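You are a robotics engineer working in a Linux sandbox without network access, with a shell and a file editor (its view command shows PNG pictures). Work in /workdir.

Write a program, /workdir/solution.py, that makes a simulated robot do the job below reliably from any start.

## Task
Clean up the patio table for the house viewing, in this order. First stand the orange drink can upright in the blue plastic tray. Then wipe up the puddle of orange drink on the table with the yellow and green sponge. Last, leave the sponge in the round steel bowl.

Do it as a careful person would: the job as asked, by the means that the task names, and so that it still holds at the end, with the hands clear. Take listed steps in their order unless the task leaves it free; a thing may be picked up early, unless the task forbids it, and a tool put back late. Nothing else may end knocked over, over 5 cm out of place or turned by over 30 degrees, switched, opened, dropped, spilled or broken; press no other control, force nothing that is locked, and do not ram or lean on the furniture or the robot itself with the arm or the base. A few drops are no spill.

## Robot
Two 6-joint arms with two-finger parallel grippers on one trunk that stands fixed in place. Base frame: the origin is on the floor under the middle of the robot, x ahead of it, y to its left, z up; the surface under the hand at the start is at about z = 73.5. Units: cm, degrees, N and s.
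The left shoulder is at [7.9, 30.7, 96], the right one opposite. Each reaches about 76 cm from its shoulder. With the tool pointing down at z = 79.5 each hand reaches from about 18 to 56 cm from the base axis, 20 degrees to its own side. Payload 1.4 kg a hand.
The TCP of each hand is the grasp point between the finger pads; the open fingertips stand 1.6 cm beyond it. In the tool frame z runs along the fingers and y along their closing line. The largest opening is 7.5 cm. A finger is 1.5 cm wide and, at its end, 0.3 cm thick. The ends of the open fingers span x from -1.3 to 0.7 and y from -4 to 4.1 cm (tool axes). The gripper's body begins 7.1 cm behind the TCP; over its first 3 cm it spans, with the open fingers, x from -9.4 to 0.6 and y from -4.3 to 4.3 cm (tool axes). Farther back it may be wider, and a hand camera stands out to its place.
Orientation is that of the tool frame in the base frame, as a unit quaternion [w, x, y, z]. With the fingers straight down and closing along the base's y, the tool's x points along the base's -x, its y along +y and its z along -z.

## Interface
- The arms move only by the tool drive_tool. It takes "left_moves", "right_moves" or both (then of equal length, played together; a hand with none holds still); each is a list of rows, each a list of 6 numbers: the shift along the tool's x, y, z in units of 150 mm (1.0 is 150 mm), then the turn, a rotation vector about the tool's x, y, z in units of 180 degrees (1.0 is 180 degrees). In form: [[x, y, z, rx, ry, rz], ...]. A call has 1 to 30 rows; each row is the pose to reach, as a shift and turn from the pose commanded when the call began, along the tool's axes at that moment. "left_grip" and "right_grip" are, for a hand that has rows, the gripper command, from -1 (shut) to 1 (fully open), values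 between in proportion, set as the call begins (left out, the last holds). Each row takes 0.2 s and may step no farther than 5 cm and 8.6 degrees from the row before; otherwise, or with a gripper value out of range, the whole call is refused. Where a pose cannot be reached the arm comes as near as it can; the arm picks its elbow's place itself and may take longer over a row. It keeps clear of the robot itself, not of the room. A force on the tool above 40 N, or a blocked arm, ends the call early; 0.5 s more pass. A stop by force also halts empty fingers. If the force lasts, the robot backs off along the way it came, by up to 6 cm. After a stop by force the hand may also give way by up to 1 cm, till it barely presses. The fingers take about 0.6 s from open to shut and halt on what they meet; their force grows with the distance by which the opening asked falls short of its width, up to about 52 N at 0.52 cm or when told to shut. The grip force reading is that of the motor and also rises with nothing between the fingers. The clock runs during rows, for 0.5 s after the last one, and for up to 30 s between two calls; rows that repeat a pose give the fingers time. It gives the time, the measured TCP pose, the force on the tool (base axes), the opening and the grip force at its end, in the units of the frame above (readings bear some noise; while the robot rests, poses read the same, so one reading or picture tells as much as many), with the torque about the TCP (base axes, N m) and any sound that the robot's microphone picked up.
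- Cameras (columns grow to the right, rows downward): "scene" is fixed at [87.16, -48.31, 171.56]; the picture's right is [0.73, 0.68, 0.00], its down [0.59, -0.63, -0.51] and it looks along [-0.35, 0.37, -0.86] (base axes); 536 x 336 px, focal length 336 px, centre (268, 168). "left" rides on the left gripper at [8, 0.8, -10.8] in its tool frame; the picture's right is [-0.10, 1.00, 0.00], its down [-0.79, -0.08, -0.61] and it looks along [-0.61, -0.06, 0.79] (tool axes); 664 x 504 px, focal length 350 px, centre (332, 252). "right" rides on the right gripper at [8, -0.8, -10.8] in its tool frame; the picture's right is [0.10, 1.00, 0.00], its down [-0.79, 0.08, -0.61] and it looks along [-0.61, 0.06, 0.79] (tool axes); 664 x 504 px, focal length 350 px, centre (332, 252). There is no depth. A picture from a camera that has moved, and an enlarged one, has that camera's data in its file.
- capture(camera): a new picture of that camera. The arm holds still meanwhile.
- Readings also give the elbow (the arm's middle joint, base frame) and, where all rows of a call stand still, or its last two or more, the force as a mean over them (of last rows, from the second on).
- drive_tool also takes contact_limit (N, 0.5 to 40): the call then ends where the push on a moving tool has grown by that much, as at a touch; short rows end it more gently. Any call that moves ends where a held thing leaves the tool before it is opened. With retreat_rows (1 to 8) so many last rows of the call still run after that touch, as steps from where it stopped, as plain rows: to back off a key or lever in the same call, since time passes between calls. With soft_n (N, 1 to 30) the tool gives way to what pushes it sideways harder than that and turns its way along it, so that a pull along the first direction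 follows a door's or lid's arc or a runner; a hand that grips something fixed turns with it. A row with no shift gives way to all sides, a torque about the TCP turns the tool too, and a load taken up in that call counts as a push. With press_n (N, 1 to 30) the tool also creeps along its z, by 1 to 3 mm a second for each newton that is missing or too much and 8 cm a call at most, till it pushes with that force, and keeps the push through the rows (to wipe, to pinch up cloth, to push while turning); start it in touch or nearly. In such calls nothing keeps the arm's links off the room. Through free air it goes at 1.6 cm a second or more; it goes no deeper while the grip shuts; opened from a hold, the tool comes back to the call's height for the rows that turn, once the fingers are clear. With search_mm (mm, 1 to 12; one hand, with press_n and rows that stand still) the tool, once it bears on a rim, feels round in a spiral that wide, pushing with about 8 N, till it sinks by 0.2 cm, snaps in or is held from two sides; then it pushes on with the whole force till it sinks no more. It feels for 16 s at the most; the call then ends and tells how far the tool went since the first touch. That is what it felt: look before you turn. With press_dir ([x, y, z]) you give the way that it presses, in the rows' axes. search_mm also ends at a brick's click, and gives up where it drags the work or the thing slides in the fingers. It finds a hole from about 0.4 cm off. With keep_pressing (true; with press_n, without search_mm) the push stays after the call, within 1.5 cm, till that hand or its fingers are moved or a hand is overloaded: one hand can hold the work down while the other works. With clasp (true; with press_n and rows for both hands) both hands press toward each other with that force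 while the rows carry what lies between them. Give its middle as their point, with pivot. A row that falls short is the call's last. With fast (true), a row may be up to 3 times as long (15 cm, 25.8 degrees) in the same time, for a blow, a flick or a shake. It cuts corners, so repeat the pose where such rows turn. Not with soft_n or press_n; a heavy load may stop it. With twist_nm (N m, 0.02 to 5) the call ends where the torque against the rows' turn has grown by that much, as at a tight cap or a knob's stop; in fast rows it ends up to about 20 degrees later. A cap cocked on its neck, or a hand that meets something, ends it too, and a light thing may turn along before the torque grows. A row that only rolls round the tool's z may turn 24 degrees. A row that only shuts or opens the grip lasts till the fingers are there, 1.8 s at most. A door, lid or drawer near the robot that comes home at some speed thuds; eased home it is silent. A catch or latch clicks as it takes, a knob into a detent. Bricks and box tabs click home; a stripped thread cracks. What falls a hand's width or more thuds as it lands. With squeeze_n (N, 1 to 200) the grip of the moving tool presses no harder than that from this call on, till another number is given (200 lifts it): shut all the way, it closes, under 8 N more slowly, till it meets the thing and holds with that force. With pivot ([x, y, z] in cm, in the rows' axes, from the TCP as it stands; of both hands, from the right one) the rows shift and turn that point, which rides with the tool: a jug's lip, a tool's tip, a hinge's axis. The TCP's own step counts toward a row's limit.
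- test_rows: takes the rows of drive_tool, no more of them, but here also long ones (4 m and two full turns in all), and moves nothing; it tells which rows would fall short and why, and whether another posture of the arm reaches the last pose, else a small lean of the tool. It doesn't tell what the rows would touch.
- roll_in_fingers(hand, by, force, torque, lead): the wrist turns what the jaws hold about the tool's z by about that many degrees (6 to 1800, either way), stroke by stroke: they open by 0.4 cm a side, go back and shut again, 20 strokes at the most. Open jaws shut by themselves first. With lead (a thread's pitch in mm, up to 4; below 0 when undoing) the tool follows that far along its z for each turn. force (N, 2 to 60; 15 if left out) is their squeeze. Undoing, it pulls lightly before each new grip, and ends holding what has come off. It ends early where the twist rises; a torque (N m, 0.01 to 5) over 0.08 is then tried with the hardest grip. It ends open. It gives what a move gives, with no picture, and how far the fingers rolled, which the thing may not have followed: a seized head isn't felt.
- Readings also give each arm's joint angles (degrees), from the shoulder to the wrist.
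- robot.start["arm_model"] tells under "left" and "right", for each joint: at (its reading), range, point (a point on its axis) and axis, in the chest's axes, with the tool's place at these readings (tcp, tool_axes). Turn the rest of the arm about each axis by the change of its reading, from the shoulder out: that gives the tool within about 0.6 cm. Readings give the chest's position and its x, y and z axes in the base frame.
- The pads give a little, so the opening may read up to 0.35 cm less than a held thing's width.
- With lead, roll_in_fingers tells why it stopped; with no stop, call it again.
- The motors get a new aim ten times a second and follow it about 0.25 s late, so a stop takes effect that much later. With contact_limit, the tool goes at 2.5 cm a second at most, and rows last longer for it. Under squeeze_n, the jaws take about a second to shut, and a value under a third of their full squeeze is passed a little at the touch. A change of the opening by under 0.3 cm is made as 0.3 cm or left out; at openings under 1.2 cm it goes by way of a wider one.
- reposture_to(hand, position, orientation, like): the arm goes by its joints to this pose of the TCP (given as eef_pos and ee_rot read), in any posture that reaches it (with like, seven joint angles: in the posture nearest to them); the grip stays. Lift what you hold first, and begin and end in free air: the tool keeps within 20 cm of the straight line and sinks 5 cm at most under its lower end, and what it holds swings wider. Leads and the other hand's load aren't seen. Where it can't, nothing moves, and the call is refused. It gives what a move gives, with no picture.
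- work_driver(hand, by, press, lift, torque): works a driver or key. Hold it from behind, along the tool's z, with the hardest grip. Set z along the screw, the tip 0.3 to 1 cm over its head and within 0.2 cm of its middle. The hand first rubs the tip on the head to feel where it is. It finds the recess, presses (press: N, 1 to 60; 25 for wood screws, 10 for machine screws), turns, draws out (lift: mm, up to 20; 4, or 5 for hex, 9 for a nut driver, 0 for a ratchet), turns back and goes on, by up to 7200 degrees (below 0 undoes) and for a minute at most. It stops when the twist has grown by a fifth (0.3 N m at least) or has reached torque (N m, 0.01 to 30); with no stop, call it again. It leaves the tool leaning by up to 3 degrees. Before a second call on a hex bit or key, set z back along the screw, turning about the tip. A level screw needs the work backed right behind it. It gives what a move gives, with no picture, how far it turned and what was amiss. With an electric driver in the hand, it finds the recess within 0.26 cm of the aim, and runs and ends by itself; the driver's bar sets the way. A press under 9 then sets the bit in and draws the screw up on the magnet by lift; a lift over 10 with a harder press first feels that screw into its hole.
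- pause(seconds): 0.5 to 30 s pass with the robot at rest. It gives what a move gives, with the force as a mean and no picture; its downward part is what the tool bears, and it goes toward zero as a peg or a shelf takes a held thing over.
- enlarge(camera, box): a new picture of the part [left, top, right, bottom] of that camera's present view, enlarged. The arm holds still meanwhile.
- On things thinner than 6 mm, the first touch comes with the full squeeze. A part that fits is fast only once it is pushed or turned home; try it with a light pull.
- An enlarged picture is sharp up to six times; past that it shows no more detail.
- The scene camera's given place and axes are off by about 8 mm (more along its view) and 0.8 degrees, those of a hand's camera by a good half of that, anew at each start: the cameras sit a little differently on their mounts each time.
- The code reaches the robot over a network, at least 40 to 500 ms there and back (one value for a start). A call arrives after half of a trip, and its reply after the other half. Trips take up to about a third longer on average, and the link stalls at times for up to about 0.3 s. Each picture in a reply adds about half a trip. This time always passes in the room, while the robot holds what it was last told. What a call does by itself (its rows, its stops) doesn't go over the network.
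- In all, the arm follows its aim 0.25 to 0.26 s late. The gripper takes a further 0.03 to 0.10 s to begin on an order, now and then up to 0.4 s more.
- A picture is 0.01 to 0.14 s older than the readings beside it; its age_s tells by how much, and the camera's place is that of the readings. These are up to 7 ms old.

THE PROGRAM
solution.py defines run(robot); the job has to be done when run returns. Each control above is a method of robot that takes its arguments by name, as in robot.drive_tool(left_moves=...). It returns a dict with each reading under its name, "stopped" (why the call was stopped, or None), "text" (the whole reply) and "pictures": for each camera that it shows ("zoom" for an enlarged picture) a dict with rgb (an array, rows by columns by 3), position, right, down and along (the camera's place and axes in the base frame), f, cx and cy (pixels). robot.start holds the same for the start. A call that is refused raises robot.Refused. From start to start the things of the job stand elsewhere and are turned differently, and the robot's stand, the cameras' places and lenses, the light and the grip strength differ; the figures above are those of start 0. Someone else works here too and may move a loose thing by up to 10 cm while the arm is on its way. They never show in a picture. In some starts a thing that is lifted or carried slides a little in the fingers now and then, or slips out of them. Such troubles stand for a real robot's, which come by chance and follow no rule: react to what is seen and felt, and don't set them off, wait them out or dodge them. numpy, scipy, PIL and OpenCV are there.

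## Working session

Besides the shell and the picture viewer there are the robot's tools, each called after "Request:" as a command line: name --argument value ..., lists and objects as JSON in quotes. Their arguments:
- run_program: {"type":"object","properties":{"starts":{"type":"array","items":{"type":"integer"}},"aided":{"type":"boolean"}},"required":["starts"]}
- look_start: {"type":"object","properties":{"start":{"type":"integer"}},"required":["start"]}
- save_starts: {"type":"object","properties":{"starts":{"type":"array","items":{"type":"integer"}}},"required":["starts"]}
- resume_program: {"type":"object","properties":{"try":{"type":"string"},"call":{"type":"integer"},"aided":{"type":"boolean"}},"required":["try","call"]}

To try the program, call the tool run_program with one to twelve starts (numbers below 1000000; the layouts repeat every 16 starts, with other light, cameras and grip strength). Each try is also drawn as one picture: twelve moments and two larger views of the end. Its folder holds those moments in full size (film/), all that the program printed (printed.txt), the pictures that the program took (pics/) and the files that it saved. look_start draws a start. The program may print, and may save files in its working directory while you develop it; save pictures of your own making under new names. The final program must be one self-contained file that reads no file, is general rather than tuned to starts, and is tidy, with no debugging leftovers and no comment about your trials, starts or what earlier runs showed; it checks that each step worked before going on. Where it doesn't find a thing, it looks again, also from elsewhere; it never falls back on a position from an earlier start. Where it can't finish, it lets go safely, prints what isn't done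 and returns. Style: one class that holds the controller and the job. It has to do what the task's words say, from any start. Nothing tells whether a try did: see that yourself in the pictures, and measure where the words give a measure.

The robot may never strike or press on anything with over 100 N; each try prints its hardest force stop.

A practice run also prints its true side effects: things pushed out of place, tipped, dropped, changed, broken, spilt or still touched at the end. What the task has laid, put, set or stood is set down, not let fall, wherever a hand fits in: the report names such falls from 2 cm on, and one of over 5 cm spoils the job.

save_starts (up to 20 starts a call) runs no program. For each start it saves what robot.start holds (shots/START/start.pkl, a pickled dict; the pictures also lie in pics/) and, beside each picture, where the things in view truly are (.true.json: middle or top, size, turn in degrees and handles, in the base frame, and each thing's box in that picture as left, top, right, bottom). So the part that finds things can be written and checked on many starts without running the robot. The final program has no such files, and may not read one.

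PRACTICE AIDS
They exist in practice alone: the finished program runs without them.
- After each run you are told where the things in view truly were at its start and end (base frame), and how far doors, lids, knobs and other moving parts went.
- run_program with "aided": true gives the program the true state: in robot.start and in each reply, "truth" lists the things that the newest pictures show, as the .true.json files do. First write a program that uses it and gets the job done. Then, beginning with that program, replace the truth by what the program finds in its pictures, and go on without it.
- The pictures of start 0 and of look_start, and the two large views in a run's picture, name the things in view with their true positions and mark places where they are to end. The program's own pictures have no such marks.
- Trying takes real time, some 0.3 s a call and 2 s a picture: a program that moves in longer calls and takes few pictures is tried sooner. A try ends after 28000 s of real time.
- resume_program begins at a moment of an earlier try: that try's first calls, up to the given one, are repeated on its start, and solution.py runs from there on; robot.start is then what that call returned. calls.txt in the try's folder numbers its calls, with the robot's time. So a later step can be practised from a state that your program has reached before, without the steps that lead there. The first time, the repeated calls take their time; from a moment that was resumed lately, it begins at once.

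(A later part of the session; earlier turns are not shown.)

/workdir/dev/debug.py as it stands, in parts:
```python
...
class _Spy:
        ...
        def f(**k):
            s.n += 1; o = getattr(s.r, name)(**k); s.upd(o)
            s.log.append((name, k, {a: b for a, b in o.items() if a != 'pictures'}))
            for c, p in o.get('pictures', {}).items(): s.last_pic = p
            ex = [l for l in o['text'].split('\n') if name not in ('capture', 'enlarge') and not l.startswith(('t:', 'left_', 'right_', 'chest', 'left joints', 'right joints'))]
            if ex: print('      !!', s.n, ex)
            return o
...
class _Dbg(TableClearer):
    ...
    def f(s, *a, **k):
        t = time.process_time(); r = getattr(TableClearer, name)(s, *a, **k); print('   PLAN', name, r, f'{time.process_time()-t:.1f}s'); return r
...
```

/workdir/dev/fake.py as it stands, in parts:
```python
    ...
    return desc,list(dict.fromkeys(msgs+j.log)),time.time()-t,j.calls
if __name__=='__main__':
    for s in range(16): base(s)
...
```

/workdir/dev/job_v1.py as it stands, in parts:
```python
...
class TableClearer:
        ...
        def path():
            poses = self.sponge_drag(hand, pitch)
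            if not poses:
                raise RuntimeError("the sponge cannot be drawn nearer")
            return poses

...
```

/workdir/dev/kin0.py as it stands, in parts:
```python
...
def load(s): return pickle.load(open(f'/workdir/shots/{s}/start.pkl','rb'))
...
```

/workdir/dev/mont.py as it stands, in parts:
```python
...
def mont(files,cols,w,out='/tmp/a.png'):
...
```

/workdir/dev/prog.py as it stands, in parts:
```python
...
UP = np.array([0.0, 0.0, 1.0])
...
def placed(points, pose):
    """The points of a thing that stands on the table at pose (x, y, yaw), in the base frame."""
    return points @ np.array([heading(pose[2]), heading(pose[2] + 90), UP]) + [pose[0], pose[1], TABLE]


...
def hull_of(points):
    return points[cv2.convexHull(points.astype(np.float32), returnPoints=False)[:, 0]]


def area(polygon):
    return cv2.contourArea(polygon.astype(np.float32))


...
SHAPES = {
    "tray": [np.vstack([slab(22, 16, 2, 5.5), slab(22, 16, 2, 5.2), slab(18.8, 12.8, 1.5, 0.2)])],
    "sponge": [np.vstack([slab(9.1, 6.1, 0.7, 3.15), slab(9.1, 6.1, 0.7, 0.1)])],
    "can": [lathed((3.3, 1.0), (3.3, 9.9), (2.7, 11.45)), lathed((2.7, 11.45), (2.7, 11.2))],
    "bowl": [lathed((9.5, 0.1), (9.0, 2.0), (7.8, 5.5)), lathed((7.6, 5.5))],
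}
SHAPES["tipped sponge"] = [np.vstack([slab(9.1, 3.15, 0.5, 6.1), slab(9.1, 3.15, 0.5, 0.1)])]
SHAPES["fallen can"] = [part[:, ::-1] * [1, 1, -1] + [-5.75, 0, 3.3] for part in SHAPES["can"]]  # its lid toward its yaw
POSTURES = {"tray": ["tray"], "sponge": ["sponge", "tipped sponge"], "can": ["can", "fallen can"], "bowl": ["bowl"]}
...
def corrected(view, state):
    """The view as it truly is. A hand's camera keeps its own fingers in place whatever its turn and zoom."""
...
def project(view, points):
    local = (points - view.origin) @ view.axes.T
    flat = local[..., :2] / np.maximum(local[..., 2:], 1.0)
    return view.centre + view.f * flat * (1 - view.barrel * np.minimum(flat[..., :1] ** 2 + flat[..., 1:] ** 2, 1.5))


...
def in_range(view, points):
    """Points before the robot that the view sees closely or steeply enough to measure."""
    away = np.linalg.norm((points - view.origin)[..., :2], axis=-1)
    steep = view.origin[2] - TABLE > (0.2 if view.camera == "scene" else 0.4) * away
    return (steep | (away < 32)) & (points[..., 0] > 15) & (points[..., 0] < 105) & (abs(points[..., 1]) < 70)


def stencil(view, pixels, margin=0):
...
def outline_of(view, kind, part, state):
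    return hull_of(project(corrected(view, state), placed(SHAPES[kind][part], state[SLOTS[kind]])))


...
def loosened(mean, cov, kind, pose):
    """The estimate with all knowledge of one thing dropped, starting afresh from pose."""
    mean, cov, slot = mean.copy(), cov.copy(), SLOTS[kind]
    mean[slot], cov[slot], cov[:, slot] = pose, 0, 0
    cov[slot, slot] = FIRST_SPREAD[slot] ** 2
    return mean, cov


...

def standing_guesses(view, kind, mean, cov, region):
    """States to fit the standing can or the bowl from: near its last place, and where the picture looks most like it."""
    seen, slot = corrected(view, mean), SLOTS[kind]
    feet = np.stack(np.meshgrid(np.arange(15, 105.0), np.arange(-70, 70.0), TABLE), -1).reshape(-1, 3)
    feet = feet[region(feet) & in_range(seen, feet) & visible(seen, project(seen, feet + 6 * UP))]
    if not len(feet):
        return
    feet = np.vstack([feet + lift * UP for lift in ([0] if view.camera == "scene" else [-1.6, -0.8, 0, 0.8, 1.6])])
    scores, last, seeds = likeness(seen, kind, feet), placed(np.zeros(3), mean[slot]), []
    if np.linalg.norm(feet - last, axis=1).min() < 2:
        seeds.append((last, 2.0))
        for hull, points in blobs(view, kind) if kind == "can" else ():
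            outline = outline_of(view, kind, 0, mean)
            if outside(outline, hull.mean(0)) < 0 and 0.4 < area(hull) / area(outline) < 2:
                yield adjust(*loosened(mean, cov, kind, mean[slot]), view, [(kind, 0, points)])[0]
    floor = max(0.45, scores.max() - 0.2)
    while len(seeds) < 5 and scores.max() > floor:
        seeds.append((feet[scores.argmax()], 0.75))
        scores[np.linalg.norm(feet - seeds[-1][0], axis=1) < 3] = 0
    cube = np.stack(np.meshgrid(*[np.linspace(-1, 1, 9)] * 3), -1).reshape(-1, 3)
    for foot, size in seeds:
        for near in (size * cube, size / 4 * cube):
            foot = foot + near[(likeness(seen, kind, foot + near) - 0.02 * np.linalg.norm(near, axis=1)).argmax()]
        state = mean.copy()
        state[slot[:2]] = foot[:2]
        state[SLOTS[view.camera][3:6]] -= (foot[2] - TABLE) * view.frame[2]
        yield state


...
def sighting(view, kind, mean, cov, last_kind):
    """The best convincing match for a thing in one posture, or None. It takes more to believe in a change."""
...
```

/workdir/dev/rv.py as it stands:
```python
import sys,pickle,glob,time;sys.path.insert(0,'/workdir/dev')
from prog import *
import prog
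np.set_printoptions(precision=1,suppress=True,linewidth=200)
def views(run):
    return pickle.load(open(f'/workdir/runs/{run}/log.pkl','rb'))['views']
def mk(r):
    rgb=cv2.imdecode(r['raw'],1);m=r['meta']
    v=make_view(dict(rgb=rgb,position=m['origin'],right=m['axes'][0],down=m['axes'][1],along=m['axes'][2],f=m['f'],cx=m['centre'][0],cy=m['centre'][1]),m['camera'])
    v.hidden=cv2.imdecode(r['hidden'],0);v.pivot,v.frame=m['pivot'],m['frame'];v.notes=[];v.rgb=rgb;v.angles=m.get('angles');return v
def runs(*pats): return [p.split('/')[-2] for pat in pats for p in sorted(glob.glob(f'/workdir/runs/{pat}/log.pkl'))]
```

Request:
run_program --starts '[103,128,130,131,133,135,138,140,142,143]' --aided true

```text
start 103: the program ran to its end; ended at 248 s after 116 calls; force stops 0; side effects: none; picture: runs/029_start103/film.png
truly, at the start (base frame, cm): drink can middle [37.3, 31.5, 79.3], turned -43.0 degrees; blue plastic tray middle [57.6, 55.5, 76.2], turned 61.0 degrees; sponge middle [74.4, 26.6, 75.1]; dog bowl middle [47.9, 5.2, 76.2], turned 54.0 degrees; drink can ring pull middle [37.7, 31.9, 84.9], turned to -0.0 degrees (shut 0.0, open 100.0)
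truly, at the end (base frame, cm): drink can middle [56.7, 55.6, 79.6], turned -58.0 degrees; blue plastic tray middle [57.6, 55.5, 76.2], turned 61.0 degrees; sponge middle [48.4, 5.0, 75.5]; dog bowl middle [47.9, 5.2, 76.2], turned 54.0 degrees
truly, parts that move: drink can ring pull turns from 0 (shut) to 100 (open) degrees: -0 at the start, -0 to -0 on the way, -0 at the end
stand can in tray: the can has been moved

start 128: the program ran to its end; ended at 207 s after 98 calls; force stops 0; side effects: none; picture: runs/029_start128/film.png
truly, at the start (base frame, cm): drink can middle [62.2, 8.8, 79.3], turned 50.0 degrees; blue plastic tray middle [80.5, -25.0, 76.2], turned -132.0 degrees; sponge middle [47.9, -29.6, 75.1]; dog bowl middle [35.6, -10.4, 76.2], turned -129.0 degrees
truly, at the end (base frame, cm): drink can middle [77.2, -27.1, 79.6], turned 29.0 degrees; blue plastic tray middle [80.5, -25.0, 76.2], turned -132.0 degrees; sponge middle [36.1, -10.6, 75.5]; dog bowl middle [35.6, -10.4, 76.2], turned -129.0 degrees
truly, parts that move: drink can ring pull turns from 0 (shut) to 100 (open) degrees: -0 at the start, -0 to -0 on the way, -0 at the end
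stand can in tray: the can is not where it was

start 130: the program ran to its end; ended at 206 s after 108 calls; force stops 0; side effects: none; picture: runs/029_start130/film.png
truly, at the start (base frame, cm): drink can middle [41.4, 10.0, 79.3], turned -93.0 degrees; blue plastic tray middle [64.6, 37.4, 76.2], turned -78.0 degrees; sponge middle [72.3, 12.9, 75.1]; dog bowl middle [62.2, -9.9, 76.2], turned -135.0 degrees; drink can ring pull middle [41.9, 9.9, 84.9], turned to -0.0 degrees (shut 0.0, open 100.0)
truly, at the end (base frame, cm): drink can middle [63.3, 37.3, 79.6], turned -64.0 degrees; blue plastic tray middle [64.6, 37.4, 76.2], turned -78.0 degrees; sponge middle [61.5, -9.0, 75.5]; dog bowl middle [62.0, -9.5, 76.2], turned -135.0 degrees
truly, parts that move: drink can ring pull turns from 0 (shut) to 100 (open) degrees: -0 at the start, -0 to -0 on the way, -0 at the end
stand can in tray: the can has been moved

start 131: the program ran to its end; ended at 157 s after 80 calls; force stops 0; side effects: none; picture: runs/029_start131/film.png
truly, at the start (base frame, cm): drink can middle [51.2, 0.8, 79.3], turned 4.0 degrees; blue plastic tray middle [82.6, -24.2, 76.2], turned -40.0 degrees; sponge middle [55.6, -36.8, 75.1]; dog bowl middle [36.1, -11.7, 76.2], turned 54.0 degrees
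truly, at the end (base frame, cm): drink can middle [79.2, -21.9, 79.6], turned -70.0 degrees; blue plastic tray middle [82.6, -24.2, 76.2], turned -40.0 degrees; sponge middle [36.6, -12.6, 75.5]; dog bowl middle [36.1, -11.7, 76.2], turned 54.0 degrees
truly, parts that move: drink can ring pull turns from 0 (shut) to 100 (open) degrees: -0 at the start, -0 to -0 on the way, -0 at the end

start 133: the program ran to its end; ended at 289 s after 153 calls; force stops 0; side effects: none; picture: runs/029_start133/film.png
truly, at the start (base frame, cm): drink can middle [42.3, 29.8, 79.3], turned -179.0 degrees; blue plastic tray middle [65.8, 34.2, 76.2], turned 5.0 degrees; sponge middle [67.7, 1.9, 75.1]; dog bowl middle [56.5, -10.1, 76.2], turned -133.0 degrees; drink can ring pull middle [42.4, 29.2, 84.9], turned to -0.0 degrees (shut 0.0, open 100.0)
truly, at the end (base frame, cm): drink can middle [64.9, 34.1, 79.6], turned -176.0 degrees; blue plastic tray middle [65.8, 34.2, 76.2], turned 5.0 degrees; sponge middle [56.5, -9.4, 75.5]; dog bowl middle [56.7, -10.2, 76.2], turned -133.0 degrees; drink can ring pull middle [65.0, 33.5, 85.3], turned to -0.0 degrees (shut 0.0, open 100.0)
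truly, parts that move: drink can ring pull turns from 0 (shut) to 100 (open) degrees: -0 at the start, -0 to -0 on the way, -0 at the end
stand can in tray: the left arm stopped: stopped in row 7 (left hand): the held thing left the tool; the commanded pose is now the measured one
stand can in tray: the left arm stopped: stopped in row 7 (left hand): the held thing left the tool; the commanded pose is now the measured one

start 135: the program ran to its end; ended at 225 s after 110 calls; force stops 0; side effects: none; picture: runs/029_start135/film.png
truly, at the start (base frame, cm): drink can middle [37.3, 31.5, 79.3], turned -43.0 degrees; blue plastic tray middle [57.6, 55.5, 76.2], turned 61.0 degrees; sponge middle [74.4, 26.6, 75.1]; dog bowl middle [47.9, 5.2, 76.2], turned 54.0 degrees; drink can ring pull middle [37.7, 31.9, 84.9], turned to -0.0 degrees (shut 0.0, open 100.0)
truly, at the end (base frame, cm): drink can middle [57.0, 55.3, 79.6], turned -24.0 degrees; blue plastic tray middle [57.6, 55.5, 76.2], turned 61.0 degrees; sponge middle [48.1, 5.3, 75.5]; dog bowl middle [47.9, 5.2, 76.2], turned 54.0 degrees
truly, parts that move: drink can ring pull turns from 0 (shut) to 100 (open) degrees: -0 at the start, -0 to -0 on the way, -0 at the end
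stand can in tray: the can has been moved

start 138: the program ran to its end; ended at 213 s after 105 calls; force stops 0; side effects: none; picture: runs/029_start138/film.png
truly, at the start (base frame, cm): drink can middle [49.9, 5.7, 79.3], turned 151.0 degrees; blue plastic tray middle [75.7, -7.3, 76.2], turned 144.0 degrees; sponge middle [68.1, -31.1, 75.1]; dog bowl middle [38.2, -31.2, 76.2], turned 77.0 degrees; drink can ring pull middle [49.6, 5.2, 84.9], turned to -0.0 degrees (shut 0.0, open 100.0)
truly, at the end (base frame, cm): drink can middle [73.6, -6.2, 79.6], turned 139.0 degrees; blue plastic tray middle [75.7, -7.3, 76.2], turned 144.0 degrees; sponge middle [38.5, -30.0, 75.5]; dog bowl middle [38.2, -31.2, 76.2], turned 77.0 degrees
truly, parts that move: drink can ring pull turns from 0 (shut) to 100 (open) degrees: -0 at the start, -0 to -0 on the way, -0 at the end
stand can in tray: the can has been moved

start 140: the program ran to its end; ended at 195 s after 86 calls; force stops 0; side effects: none; picture: runs/029_start140/film.png
truly, at the start (base frame, cm): drink can middle [51.1, 17.1, 79.3], turned -82.0 degrees; blue plastic tray middle [75.1, 15.1, 76.2], turned -10.0 degrees; sponge middle [53.5, -21.6, 75.1]; dog bowl middle [37.0, -26.0, 76.2], turned 180.0 degrees; drink can ring pull middle [51.7, 17.2, 84.9], turned to -0.0 degrees (shut 0.0, open 100.0)
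truly, at the end (base frame, cm): drink can middle [72.8, 15.6, 79.6], turned -78.0 degrees; blue plastic tray middle [75.1, 15.1, 76.2], turned -10.0 degrees; sponge middle [37.3, -26.1, 75.5]; dog bowl middle [37.0, -26.0, 76.2], turned 180.0 degrees
truly, parts that move: drink can ring pull turns from 0 (shut) to 100 (open) degrees: -0 at the start, -0 to -0 on the way, -0 at the end

start 142: the program ran to its end; ended at 303 s after 129 calls; force stops 0; side effects: cold can tipped; cold can was dropped, not set down; sponge was laid on the spill, not wiped over it; drink can was let fall 5 cm into its place; picture: runs/029_start142/film.png
truly, at the start (base frame, cm): drink can middle [60.7, 3.3, 79.3], turned 85.0 degrees; blue plastic tray middle [82.4, -16.2, 76.2], turned 97.0 degrees; sponge middle [75.6, -38.6, 75.1]; dog bowl middle [41.7, -33.8, 76.2], turned 90.0 degrees; drink can ring pull middle [60.1, 3.3, 84.9], turned to -0.0 degrees (shut 0.0, open 100.0)
truly, at the end (base frame, cm): drink can middle [74.4, 8.4, 76.8], turned 142.0 degrees; blue plastic tray middle [82.4, -16.2, 76.2], turned 97.0 degrees; sponge middle [75.6, -38.6, 75.1]; dog bowl middle [41.7, -33.8, 76.2], turned 90.0 degrees
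truly, parts that move: drink can ring pull turns from 0 (shut) to 100 (open) degrees: -0 at the start, -0 to -0 on the way, -0 at the end
: stopped in row 13 (right hand): the held thing left the tool; the commanded pose is now the measured one
stand can in tray: the can is not where it was
stand can in tray: the can is not where it was
stand can in tray: the can is not where it was
stand can in tray: the can is not where it was
stand can in tray: the can is not where it was
stand can in tray: the can is not where it was
stand can in tray: the can is not where it was
Not done: stand can in tray, wipe puddle, leave sponge in bowl.

start 143: the program ran to its end; ended at 192 s after 96 calls; force stops 0; side effects: none; picture: runs/029_start143/film.png
truly, at the start (base frame, cm): drink can middle [37.7, 35.0, 79.3], turned 144.0 degrees; blue plastic tray middle [53.8, 49.6, 76.2], turned 58.0 degrees; sponge middle [72.3, 12.7, 75.1]; dog bowl middle [46.0, 2.5, 76.2], turned -42.0 degrees
truly, at the end (base frame, cm): drink can middle [53.1, 49.5, 79.6], turned 158.0 degrees; blue plastic tray middle [53.8, 49.6, 76.2], turned 58.0 degrees; sponge middle [46.5, 2.7, 75.5]; dog bowl middle [46.0, 2.5, 76.2], turned -42.0 degrees
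truly, parts that move: drink can ring pull turns from 0 (shut) to 100 (open) degrees: -0 at the start, -0 to -0 on the way, -0 at the end
```

```bash
cd /workdir; grep -h SEAT runs/029_*/out.txt | tr -s ' \n' ' '; echo; cat dev/o.sh; grep -n "slid\|left the tool" runs/029_start142/out.txt | head -3 | cut -c1-200; grep -n -B14 -A22 -m1 "left the tool" runs/029_start142/out.txt | sed 's/cam \[.*//; s/dq \[[^]]*\]//' | cut -c1-210
```

```text
 SEAT 0.0 0 SEAT 0.0 0 SEAT 0.0 0 SEAT 0.0 0 SEAT 0.0 0 SEAT 0.0 0 SEAT 0.0 0 SEAT 0.0 0 SEAT 0.0 0 SEAT 0.0 0 
#!/bin/bash
# usage: o.sh run from to  -> compact log lines between call numbers
awk -v a=${2:-0} -v b=${3:-9999} '{ if ($1 ~ /^[0-9]+$/) n=$1; if (n>=a && n<=b) print }' runs/$1/out.txt | grep -v '^         [a-z]* m' | sed -E 's/ dq \[[^]]*\]//; s/ Fz [-0-9.]+//; s/ +/ /g; s/\[ /[/g; s/ \]/]/g; s/array//g; s/(stand_can_in_tray|wipe_puddle|leave_sponge_in_bowl)\///' | cut -c1-${W:-200}
36: 21 t39 r stand_can_in_tray/pick_can/slide at [56.   0.8 83.7] err [ 0.2 -0.   0.1] dq [-0.1  0.1 -0.4  0.  -0.   0.2] g 7.49 0.1 Fz 2.2
37: 22 t41 r stand_can_in_tray/pick_can/slide at [60.2  3.3 83. ] err [ 0.2 -0.1  0.3] dq [-0.1 -0.1 -0.2 -0.  -0.2  0.2] g 7.49 0.0 Fz 2.6
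40: 26 t45 r stand_can_in_tray/pick_can/take/slide at [60.   3.2 85. ] err [-0.  -0.2 -0.3] dq [-0.1  0.3  0.4 -0.8 -0.1  0.2] g 6.29 31.6 Fz -6.7 held [ 0.5 -0.3 -4.2] 1.0
27- 16 t33 r stand_can_in_tray/pick_can/close_in/settle at [54.  -0.3 87.1] err [-0.2 -0.1 -0.4]  g 7.49 0.1 Fz 0.4
28- 17 LOOK right 0.7s can:[60.   3.5 31.1]e[-0.7  0.2] 
29-      REL can before [-0.37, 0.01, 7.18] after [-1.53, -0.34, 7.26] radial 0.0
30-         can m0.78 a0.91 st1.1 sh0.59 mv0 sc1.14 [60.2  3.1 31.4]
31- 18 t36 r stand_can_in_tray/pick_can/close_in/travel at [54.9  0.2 84.5] err [0.3 0.  0.6]  g 7.49 0.0 Fz 2.6
32- 19 t37 r stand_can_in_tray/pick_can/close_in/settle at [54.9  0.1 84.2] err [0.3 0.  0.3]  g 7.49 0.0 Fz 2.3
33- 20 LOOK right 0.7s can:[60.   3.4 47.5]e[-0.7  0.1] 
34-      REL can before [-0.8, 0.15, 6.03] after [-0.98, 0.06, 5.88] radial 0.0
35-         can m0.83 a0.93 st0.4 sh0.80 mv0 sc1.20 [59.8  3.2 46. ]
36- 21 t39 r stand_can_in_tray/pick_can/slide at [56.   0.8 83.7] err [ 0.2 -0.   0.1]  g 7.49 0.1 Fz 2.2
37- 22 t41 r stand_can_in_tray/pick_can/slide at [60.2  3.3 83. ] err [ 0.2 -0.1  0.3]  g 7.49 0.0 Fz 2.6
38- 23 t42 r stand_can_in_tray/pick_can/take/set_fingers at [60.2  3.4 83. ] err [ 0.2 -0.1  0.3]  g 6.29 31.1 Fz 3.0
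39- 24 t43 r stand_can_in_tray/pick_can/take at [60.2  3.4 83. ] err [ 0.2 -0.1  0.3]  g 6.29 31.4 Fz 2.4
40- 26 t45 r stand_can_in_tray/pick_can/take/slide at [60.   3.2 85. ] err [-0.  -0.2 -0.3]  g 6.29 31.6 Fz -6.7 held [ 0.5 -0.3 -4.2] 1.0
41:      !! 27 ['stopped in row 13 (right hand): the held thing left the tool; the commanded pose is now the measured one']
42- 27 t50 r stand_can_in_tray/hover_over/carry/travel at [67.8  0.1 89. ] err [ 0. -0.  0.]  g 2.16 0.5 Fz 0.7 held [  6.6   8.3 -12.2] 90.0
43-stand can in tray: the right arm stopped: stopped in row 13 (right hand): the held thing left the tool; the commanded pose is now the measured one
44- 28 t51 r recover/let_go at [67.9 -0.  89. ] err [ 0.  -0.1  0. ]  g 0.0 17.4 Fz 1.5
45- 29 t52 r recover/let_go/set_fingers at [67.9  0.  89.1] err [ 0. -0.  0.]  g 7.49 0.0 Fz 1.7
46- 30 t54 r recover/slide at [61.3 -3.1 90.9] err [-0.2 -0.1 -0.5]  g 7.49 0.1 Fz -2.6
47- 31 t57 l recover/rest at [25.2 37.3 97.6] err [-0.5 -0.2 -0.2]  g 7.49 0.0 Fz 0.9
48- 32 t64 r recover/rest at [ 24.2 -37.5  97.9] err [-0.4 -0.1 -0.1]  g 7.49 0.1 Fz 1.0
49- 34 LOOK scene 0.7s bowl:[ 40.9 -33.9  -9.1]e[-0.8 -0.1] sponge:[ 74.8 -38.3  13.6]e[-0.8  0.3] tray:[ 81.7 -16.1  97. ]e[-0.7  0.1] 
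50-         tray m0.88 a0.98 st0.0 sh1.02 mv0 sc1.27 [ 81.7 -16.   96.6] | sponge m0.79 a0.76 st0.0 sh1.08 mv0 sc1.09 [ 74.8 -37.8  18.3] | tipped_sponge m0.77 a0.61 st0.0 sh1.05 mv1 sc0.82 [ 74.9 -36.5   9. ] 
51- 35 t68 l recover/overviews/rest at [ 33.1  19.4 101.7] err [-0.1 -0.1  0. ]  g 7.49 0.1 Fz -1.5
52- 36 LOOK left 1.2s bowl:[ 40.9 -33.9  -4.8]e[-0.8 -0.1] tray:[ 81.7 -16.1  97.1]e[-0.7  0.1] 
53-         tray m0.88 a0.96 st0.0 sh0.77 mv0 sc1.27 [ 81.6 -15.8  97.2] | can m0.26 a0.85 st0.0 sh1.04 mv1 sc0.45 [74.1 -4.4 21.6] | bowl m0.81 a0.98 st0.1 sh0.81 mv0 sc1.20 [ 40.9 -34.   -4.5]
54- 37 t72 r recover/overviews/rest at [ 32.6 -20.  101.6] err [ 0.4 -0.   0.6]  g 7.49 0.0 Fz -1.1
55- 38 LOOK right 1.3s sponge:[ 74.7 -38.   14.1]e[-0.9  0.6] tray:[ 81.8 -16.   97. ]e[-0.6  0.2] 
56-         tray m0.87 a0.92 st10.0 sh0.51 mv1 sc0.99 [93.2 -8.6 11.2] | sponge m0.87 a0.97 st1.4 sh1.03 mv0 sc1.24 [ 74.  -37.8  13.8] | can m0.43 a0.70 st0.2 sh1.04 mv0 sc0.71 [66.4  4.2 28.6] | bowl m0.62 a0
57- 39 LOOK scene 0.8s bowl:[ 40.9 -33.7  -0.3]e[-0.8  0.1] sponge:[ 74.7 -38.3  14. ]e[-0.9  0.3] tray:[ 81.7 -16.   96.9]e[-0.7  0.2] 
58-         tray m0.88 a0.98 st0.0 sh1.03 mv0 sc1.28 [ 81.7 -16.   96.6] | sponge m0.81 a0.72 st0.0 sh1.06 mv0 sc1.10 [ 74.7 -38.6  12.5] | tipped_sponge m0.77 a0.59 st0.0 sh1.05 mv1 sc0.81 [ 75.  -36.5 188.9] 
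59- 40 LOOK left 2.0s bowl:[ 40.9 -33.8   3.8]e[-0.8  0. ] tray:[ 81.7 -16.   97. ]e[-0.7  0.2] 
60-         tray m0.88 a0.98 st0.0 sh0.76 mv0 sc1.27 [ 81.6 -15.9  96.8] | can m0.37 a0.77 st0.1 sh1.04 mv1 sc0.53 [63.7 11.6 20.5] | fallen_can m0.47 a0.70 st0.0 sh0.71 mv1 sc0.55 [ 58.6 -20.   27.3] | bowl m0
61- 41 LOOK right 1.7s sponge:[ 74.7 -38.1  14.1]e[-0.9  0.5] tray:[ 81.7 -15.9  97.1]e[-0.7  0.3] 
62-         tray m0.60 a0.96 st0.0 sh0.43 mv0 sc0.99 [ 81.7 -15.8  97.9] | sponge m0.86 a0.86 st0.6 sh1.03 mv0 sc1.19 [ 74.6 -38.1  14.6] | can m0.44 a0.76 st0.0 sh1.04 mv1 sc0.59 [66.3  4.3 12.7] | bowl m0.61 
63- 42 t80 l stand_can_in_tray/require/overviews/rest at [24.7 17.1 97.4] err [-0.5  0.1 -0.4]  g 7.49 0.1 Fz 0.8
```

View /workdir/runs/029_start142/film.png

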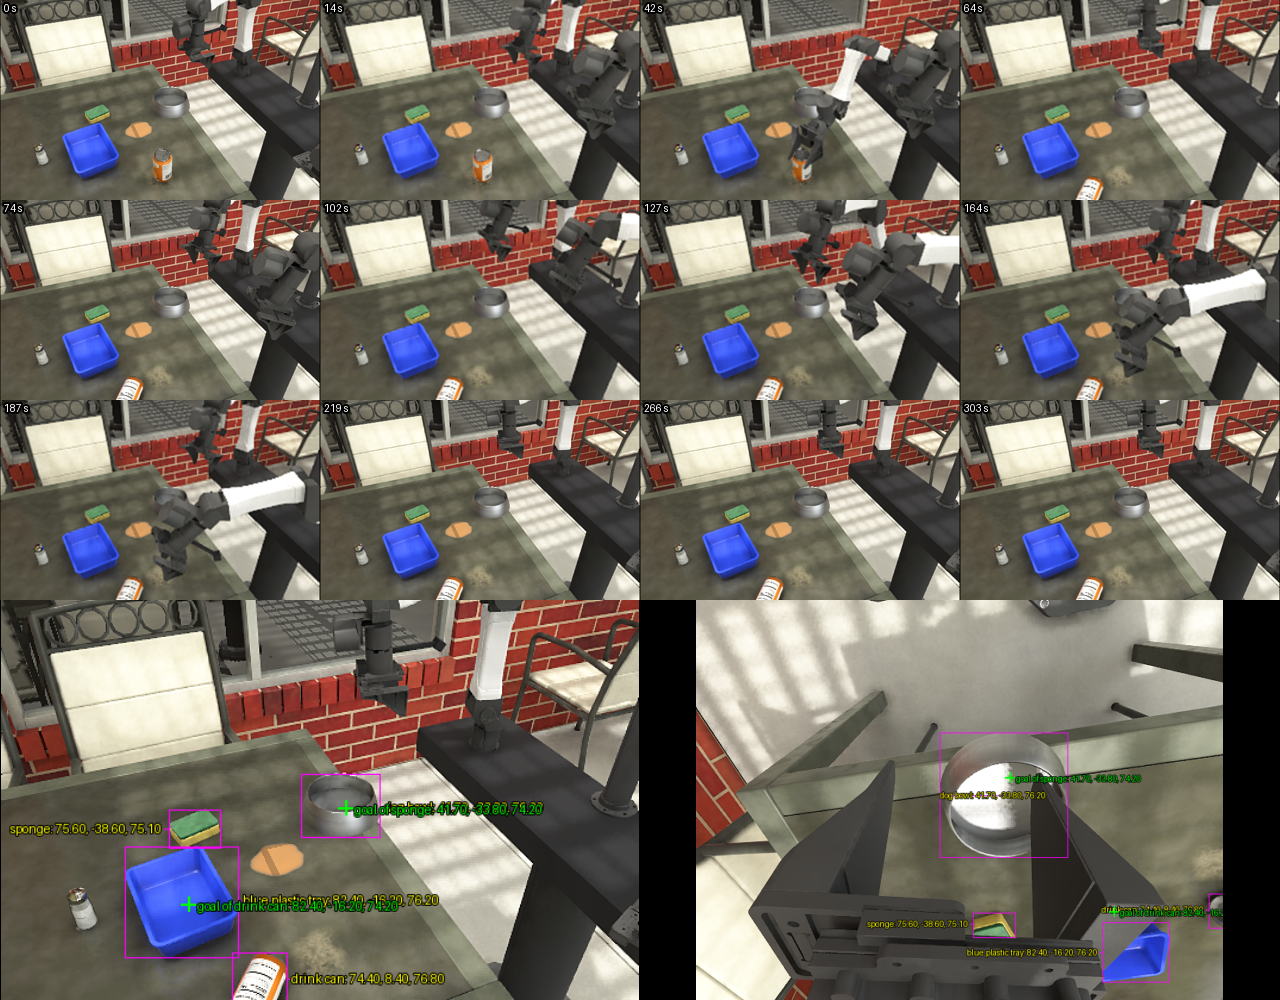

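```bash
cd /workdir; for f in runs/0{1[5-9],2[0-9]}_*/out.txt; do grep -H -B1 -A1 "!!.*left the tool" $f | grep -v '!!\|^--' | sed -E 's/runs\///; s/\/out.txt//; s/ dq \[[^]]*\]//; s/ err \[[^]]*\]//; s/ Fz [-0-9.]+//; s/ +/ /g; s/\[ /[/g; s/ \]/]/g; s/[a-z_]*\/([a-z_]*\/[a-z_]*) at/\1/' | cut -c1-150;  grep -h -o "stopped in row [0-9]*.*left the tool" $f | sort -u | cut -c1-18; done 2>/dev/null | head -60; grep -l "slipped from" runs/*/out.txt
```

```text
015_start12- 20 t32 l pick_can/slide [51.9 17. 83.8] g 6.21 32.6 held [-0.7 -0.4 -2.1] 0.0
015_start12- 21 t34 l stand_can_in_tray/travel at [54. 16.4 86.] g 3.21 0.0 held [-2.6 -0.5 -6.7] 0.0
stopped in row 5 (
015_start2- 59 t106 l pick_can/slide [46.6 6.3 83.7] g 6.33 32.4 held [-0.9 -0.5 -2.2] 1.0
015_start2- 60 t109 l stand_can_in_tray/travel at [50.2 6.9 85.8] g 0.93 0.0 held [-2.8 -0.4 -6.5] 0.0
stopped in row 6 (
022_start103- 55 t118 l stand_can_in_tray/take/slide [32.1 29.6 83.9] g 6.53 32.2 held [0.4 0.4 -1.5] 1.0
022_start103- 56 t122 l hover_over/travel [38.5 31.2 84.8] g 0.58 0.2 held [-3.4 -0.7 -5.5] 0.0
022_start103- 78 t168 l stand_can_in_tray/take/slide [34.8 30.1 83.9] g 6.5 31.7 held [-0.1 0.5 -2.1] 1.0
022_start103- 80 t176 l hover_over/travel [51.4 40. 88.5] g 4.22 0.4 held [4. -3.9 -11.7] 90.0
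stopped in row 14 
stopped in row 5 (
022_start98- 21 t40 l stand_can_in_tray/take/slide [40.9 10.5 83.7] g 6.49 33.8 held [0.3 -0.2 -2.1] 1.0
022_start98- 22 t44 l hover_over/travel [47. 11.6 85.7] g 1.06 0.1 held [-2.5 0.7 -6.4] 0.0
stopped in row 11 
024_start103- 88 t190 l stand_can_in_tray/take/slide [59.1 64.2 84.8] g 6.43 30.3 held [-0.7 -0. -4.] 1.0
024_start103- 89 t194 l hover_over/travel [62.6 66.7 94.4] g 0.58 0.1 held [-6.2 15.3 -17.6] 90.0
stopped in row 9 (
026_start2- 41 t81 l pick_can/hooked/slide [42.3 1.8 83.4] g 6.55 33.3 held [0.5 -0.2 -1.9] 0.0
026_start2- 43 t86 l hooked/slide [43.6 0.8 89.] g 1.33 0.0 held [-0.1 1.5 -9.7] 0.0
stopped in row 12 
028_start0- 23 t43 r stand_can_in_tray/take/slide [62.7 9.9 83.4] g 6.45 30.5 held [-0.6 -0.9 -2.3] 0.0
028_start0- 24 t46 r hover_over/hooked/travel [67.7 5.3 87.] g 1.02 0.0 held [-2.6 1. -7.7] 0.0
stopped in row 9 (
028_start7- 24 t44 l stand_can_in_tray/take/slide [37.5 31.5 83.9] g 6.5 32.1 held [-0.4 0.2 -2.] 0.0
028_start7- 25 t50 l hover_over/hooked/travel [47.6 37. 85.6] g 0.65 0.0 held [-3.3 -0.3 -6.3] 0.0
stopped in row 17 
029_start133- 24 t43 l pick_can/take [42.2 30. 81.2] g 6.47 33.8
029_start133- 26 t46 l stand_can_in_tray/take/slide [43.3 30. 85.4] g 4.96 0.0 held [-1.3 -0.2 -6.1] 0.0
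029_start133- tray m0.88 a1.00 st0.1 sh1.03 mv0 sc1.28 [65. 34.3 6.3]
029_start133- 57 t100 l stand_can_in_tray/carry/travel [49.3 30.7 87.1] g 2.29 0.1 held [-1.5 -0.4 -7.8] 0.0
stopped in row 7 (
029_start142- 26 t45 r stand_can_in_tray/take/slide [60. 3.2 85.] g 6.29 31.6 held [0.5 -0.3 -4.2] 1.0
029_start142- 27 t50 r stand_can_in_tray/carry/travel [67.8 0.1 89.] g 2.16 0.5 held [6.6 8.3 -12.2] 90.0
stopped in row 13 
```

```bash
cd /workdir/dev; cat > fallen_data.py <<'E'
from rv import *
def fallen_views():
    out=[]
    for run in runs('022_start103','023_*','028_*','029_start142','03*'):
        L=pickle.load(open(f'/workdir/runs/{run}/log.pkl','rb'))
        cur={};tr={}
        for n,e in enumerate(L['log'],1):
            for t in e[2].get('truth',[]): cur[t['name']]=(n,t)
            tr[n]=dict(cur)
        last=tr[len(L['log'])]
        for r in L['views']:
            c=tr[r['n']].get('drink can')
            if 'before' in r and c and abs(c[1].get('tilt',0)-90)<3 and c[1]['centre'][2]>75: out.append((run,r,c[1],c[0]==r['n']))
    return out
if __name__=='__main__':
    F=fallen_views(); print(len(F), sum(f[3] for f in F)); print(F[0][2])
    from mont import mont
    ims=[];seen=set()
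    for run,r,t,fresh in F:
        v=mk(r);s=corrected(v,r['after'][0]);c=np.array(t['centre']);d=np.linalg.norm(s.origin-c);p=project(s,c)
        if d<34 and fresh and 0<p[0]<664 and 0<p[1]<400 and sum(k[0]==run for k in seen)<2:
            seen.add((run,r['n']));h=int(350*9/d);im=cv2.copyMakeBorder(v.rgb,400,400,400,400,0)[int(p[1])+400-h:int(p[1])+400+h,int(p[0])+400-h:int(p[0])+400+h].copy()
            im=cv2.resize(im,(250,250));cv2.putText(im,f'{run[:3]}_{run[9:]} {r["n"]} d{d:.0f}',(3,14),0,0.45,(255,0,255));ims.append(im)
    mont(ims[:24],6,250)
E
OMP_NUM_THREADS=1 python fallen_data.py
```

```text
143 143
{'name': 'drink can', 'centre': [55.9, 18.8, 76.8], 'size': [6.6, 6.6, 11.5], 'yaw': -88.0, 'tilt': 90, 'foot_top_z': [72.5, 81.1]}
```

View /tmp/a.png

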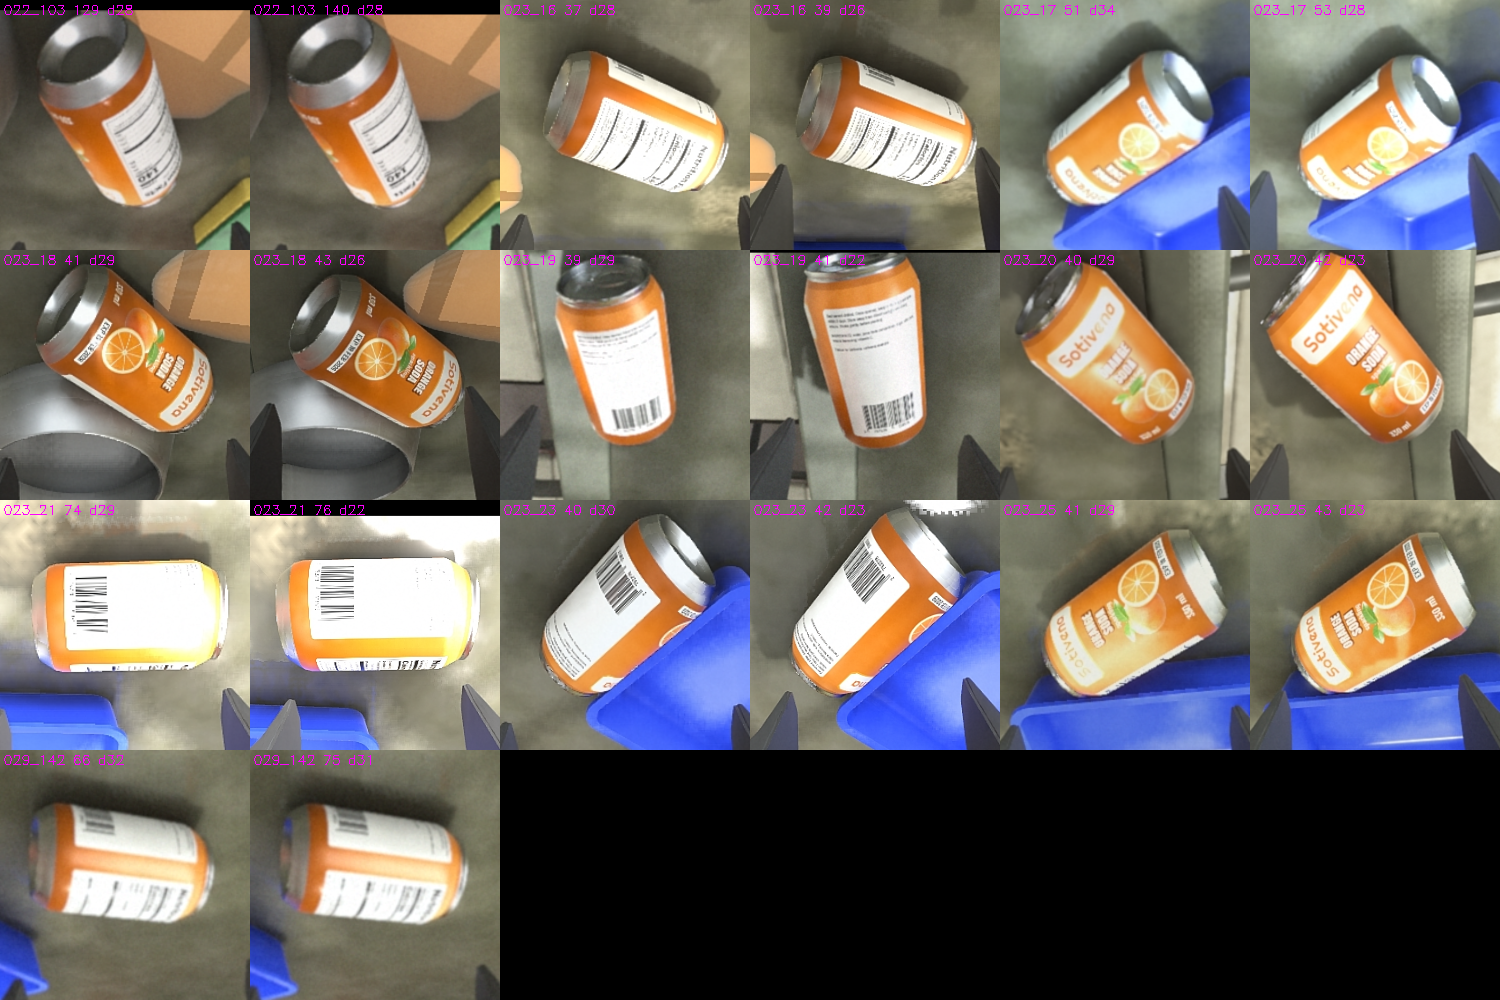

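```bash
cd /workdir/dev; cat > fv.py <<'E'
# fallen-can vision harness: fv.py [show]
from rv import *
from multiprocessing import Pool
import os
LID={}
def data():
    if os.path.exists('/tmp/fv.pkl'): return pickle.load(open('/tmp/fv.pkl','rb'))
    out=[]
    for run in runs('022_start103','023_*','028_*','029_start142','03*'):
        L=pickle.load(open(f'/workdir/runs/{run}/log.pkl','rb'));tr={};lid=None
        for n,e in enumerate(L['log'],1):
            d={t['name']:t for t in e[2].get('truth',[])};c=d.get('drink can')
            if c and abs(c.get('tilt',0)-90)<3 and c['centre'][2]>75:
                tr[n]=[c,None]
                if 'drink can ring pull' in d:
                    w=np.subtract(d['drink can ring pull']['centre'],c['centre']);tr[n][1]=np.degrees(np.arctan2(w[1],w[0]))
        known=[(n,t[1]) for n,t in tr.items() if t[1] is not None]
        for r in L['views']:
            if 'before' in r and r['n'] in tr:
                c=tr[r['n']][0];ax=c['yaw']+90;near=[k for k in known if np.linalg.norm(np.subtract(tr[k[0]][0]['centre'],c['centre']))<3]
                sure=bool(near)
                if near:
                    g=min(near,key=lambda k:abs(k[0]-r['n']))[1]
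                    if np.cos(np.radians(g-ax))<0: ax+=180
                out.append((run,r,np.r_[c['centre'][:2],(ax+180)%360-180],sure))
    pickle.dump(out,open('/tmp/fv.pkl','wb'));return out
D=data()
def one(i):
    run,r,t,sure=D[i];v=mk(r);mean,cov,known=r['before'];rng=np.random.default_rng(i)
    mean,cov=loosened(mean,cov,'can',[*(t[:2]+rng.normal(0,5,2)),0]);cov[6:9,6:9]=np.diag([1,1,25])
    s=corrected(v,r['after'][0]);o=hull_of(project(s,placed(SHAPES['fallen can'][0],t)));shown=(stencil(v,o)>v.hidden).sum()/(area(o)+1);d=np.linalg.norm(s.origin-placed(3*UP,t));t0=time.time()
    f=max([sighting(v,k,mean,cov,'can') for k in POSTURES['can']],key=lambda f:f.score if f else 0)
    res='none'
    if f:
        p=f.state[6:9];e=np.linalg.norm(p[:2]-t[:2]);dy=(p[2]-t[2]+180)%360-180
        res='standing' if f.kind=='can' else 'off' if e>3.5 or 20<abs(dy)<160 else 'ok' if abs(dy)<20 else 'flip' if sure else 'ok?'
    return i,res,shown,d,bool(in_range(s,placed(3*UP,t))),f and (f.score,f.state,f.kind),v.notes,time.time()-t0
if __name__=='__main__':
    from collections import Counter
    with Pool() as p: R=p.map(one,range(len(D)))
    pickle.dump(R,open('/tmp/fvr.pkl','wb'))
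    for name,sel in (('scene',lambda r:D[r[0]][1]['meta']['camera']=='scene'),('far',lambda r:D[r[0]][1]['meta']['camera']!='scene' and r[3]>36),('near',lambda r:r[3]<=36)):
        print(name,'good view',dict(Counter(r[1] for r in R if sel(r) and r[2]>0.75 and r[4])),'poor',dict(Counter(r[1] for r in R if sel(r) and not(r[2]>0.75 and r[4]))))
    print('time',np.mean([r[7] for r in R]).round(1),'unsure',sorted({d[0] for d in D if not d[3]}))
    if len(sys.argv)>1:
        from mont import mont
        ims=[]
        for i,res,shown,d,rng_,f,notes,_ in R:
            if res in sys.argv[1].split(',') and (res!='none' or shown>0.75 and rng_) and d<float(sys.argv[2] if len(sys.argv)>2 else 999):
                run,r,t,_=D[i];v=mk(r);im=v.rgb.copy();s=corrected(v,r['after'][0]);p=project(s,placed(3*UP,t));h=int(v.f*11/d);k=220/(2*h)
                im=cv2.resize(cv2.copyMakeBorder(im,600,600,600,600,0)[int(p[1])+600-h:int(p[1])+600+h,int(p[0])+600-h:int(p[0])+600+h],(220,220))
                if f:
                    for part in (0,1): cv2.polylines(im,[((outline_of(v,f[2],part,f[1])-p.astype(int)+h)*k).astype(np.int32)],True,(0,255,0),1)
                sc=max([float(n.split('sc')[1].split()[0]) for n in notes if n.startswith('fallen')],default=0)
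                cv2.putText(im,f'{i} {res} d{d:.0f} {sc:.2f}',(3,14),0,0.45,(255,0,255));ims.append(im)
        mont(ims[::max(1,math.ceil(len(ims)/28))],7,220)
E
nproc; OMP_NUM_THREADS=1 python fv.py
```

```text
2
scene good view {'none': 15, 'ok': 4, 'flip': 1} poor {'none': 9}
far good view {'none': 43, 'flip': 4, 'ok': 6} poor {'none': 28}
near good view {'flip': 12, 'none': 16, 'ok': 5} poor {}
time 0.4 unsure ['028_start6']
```

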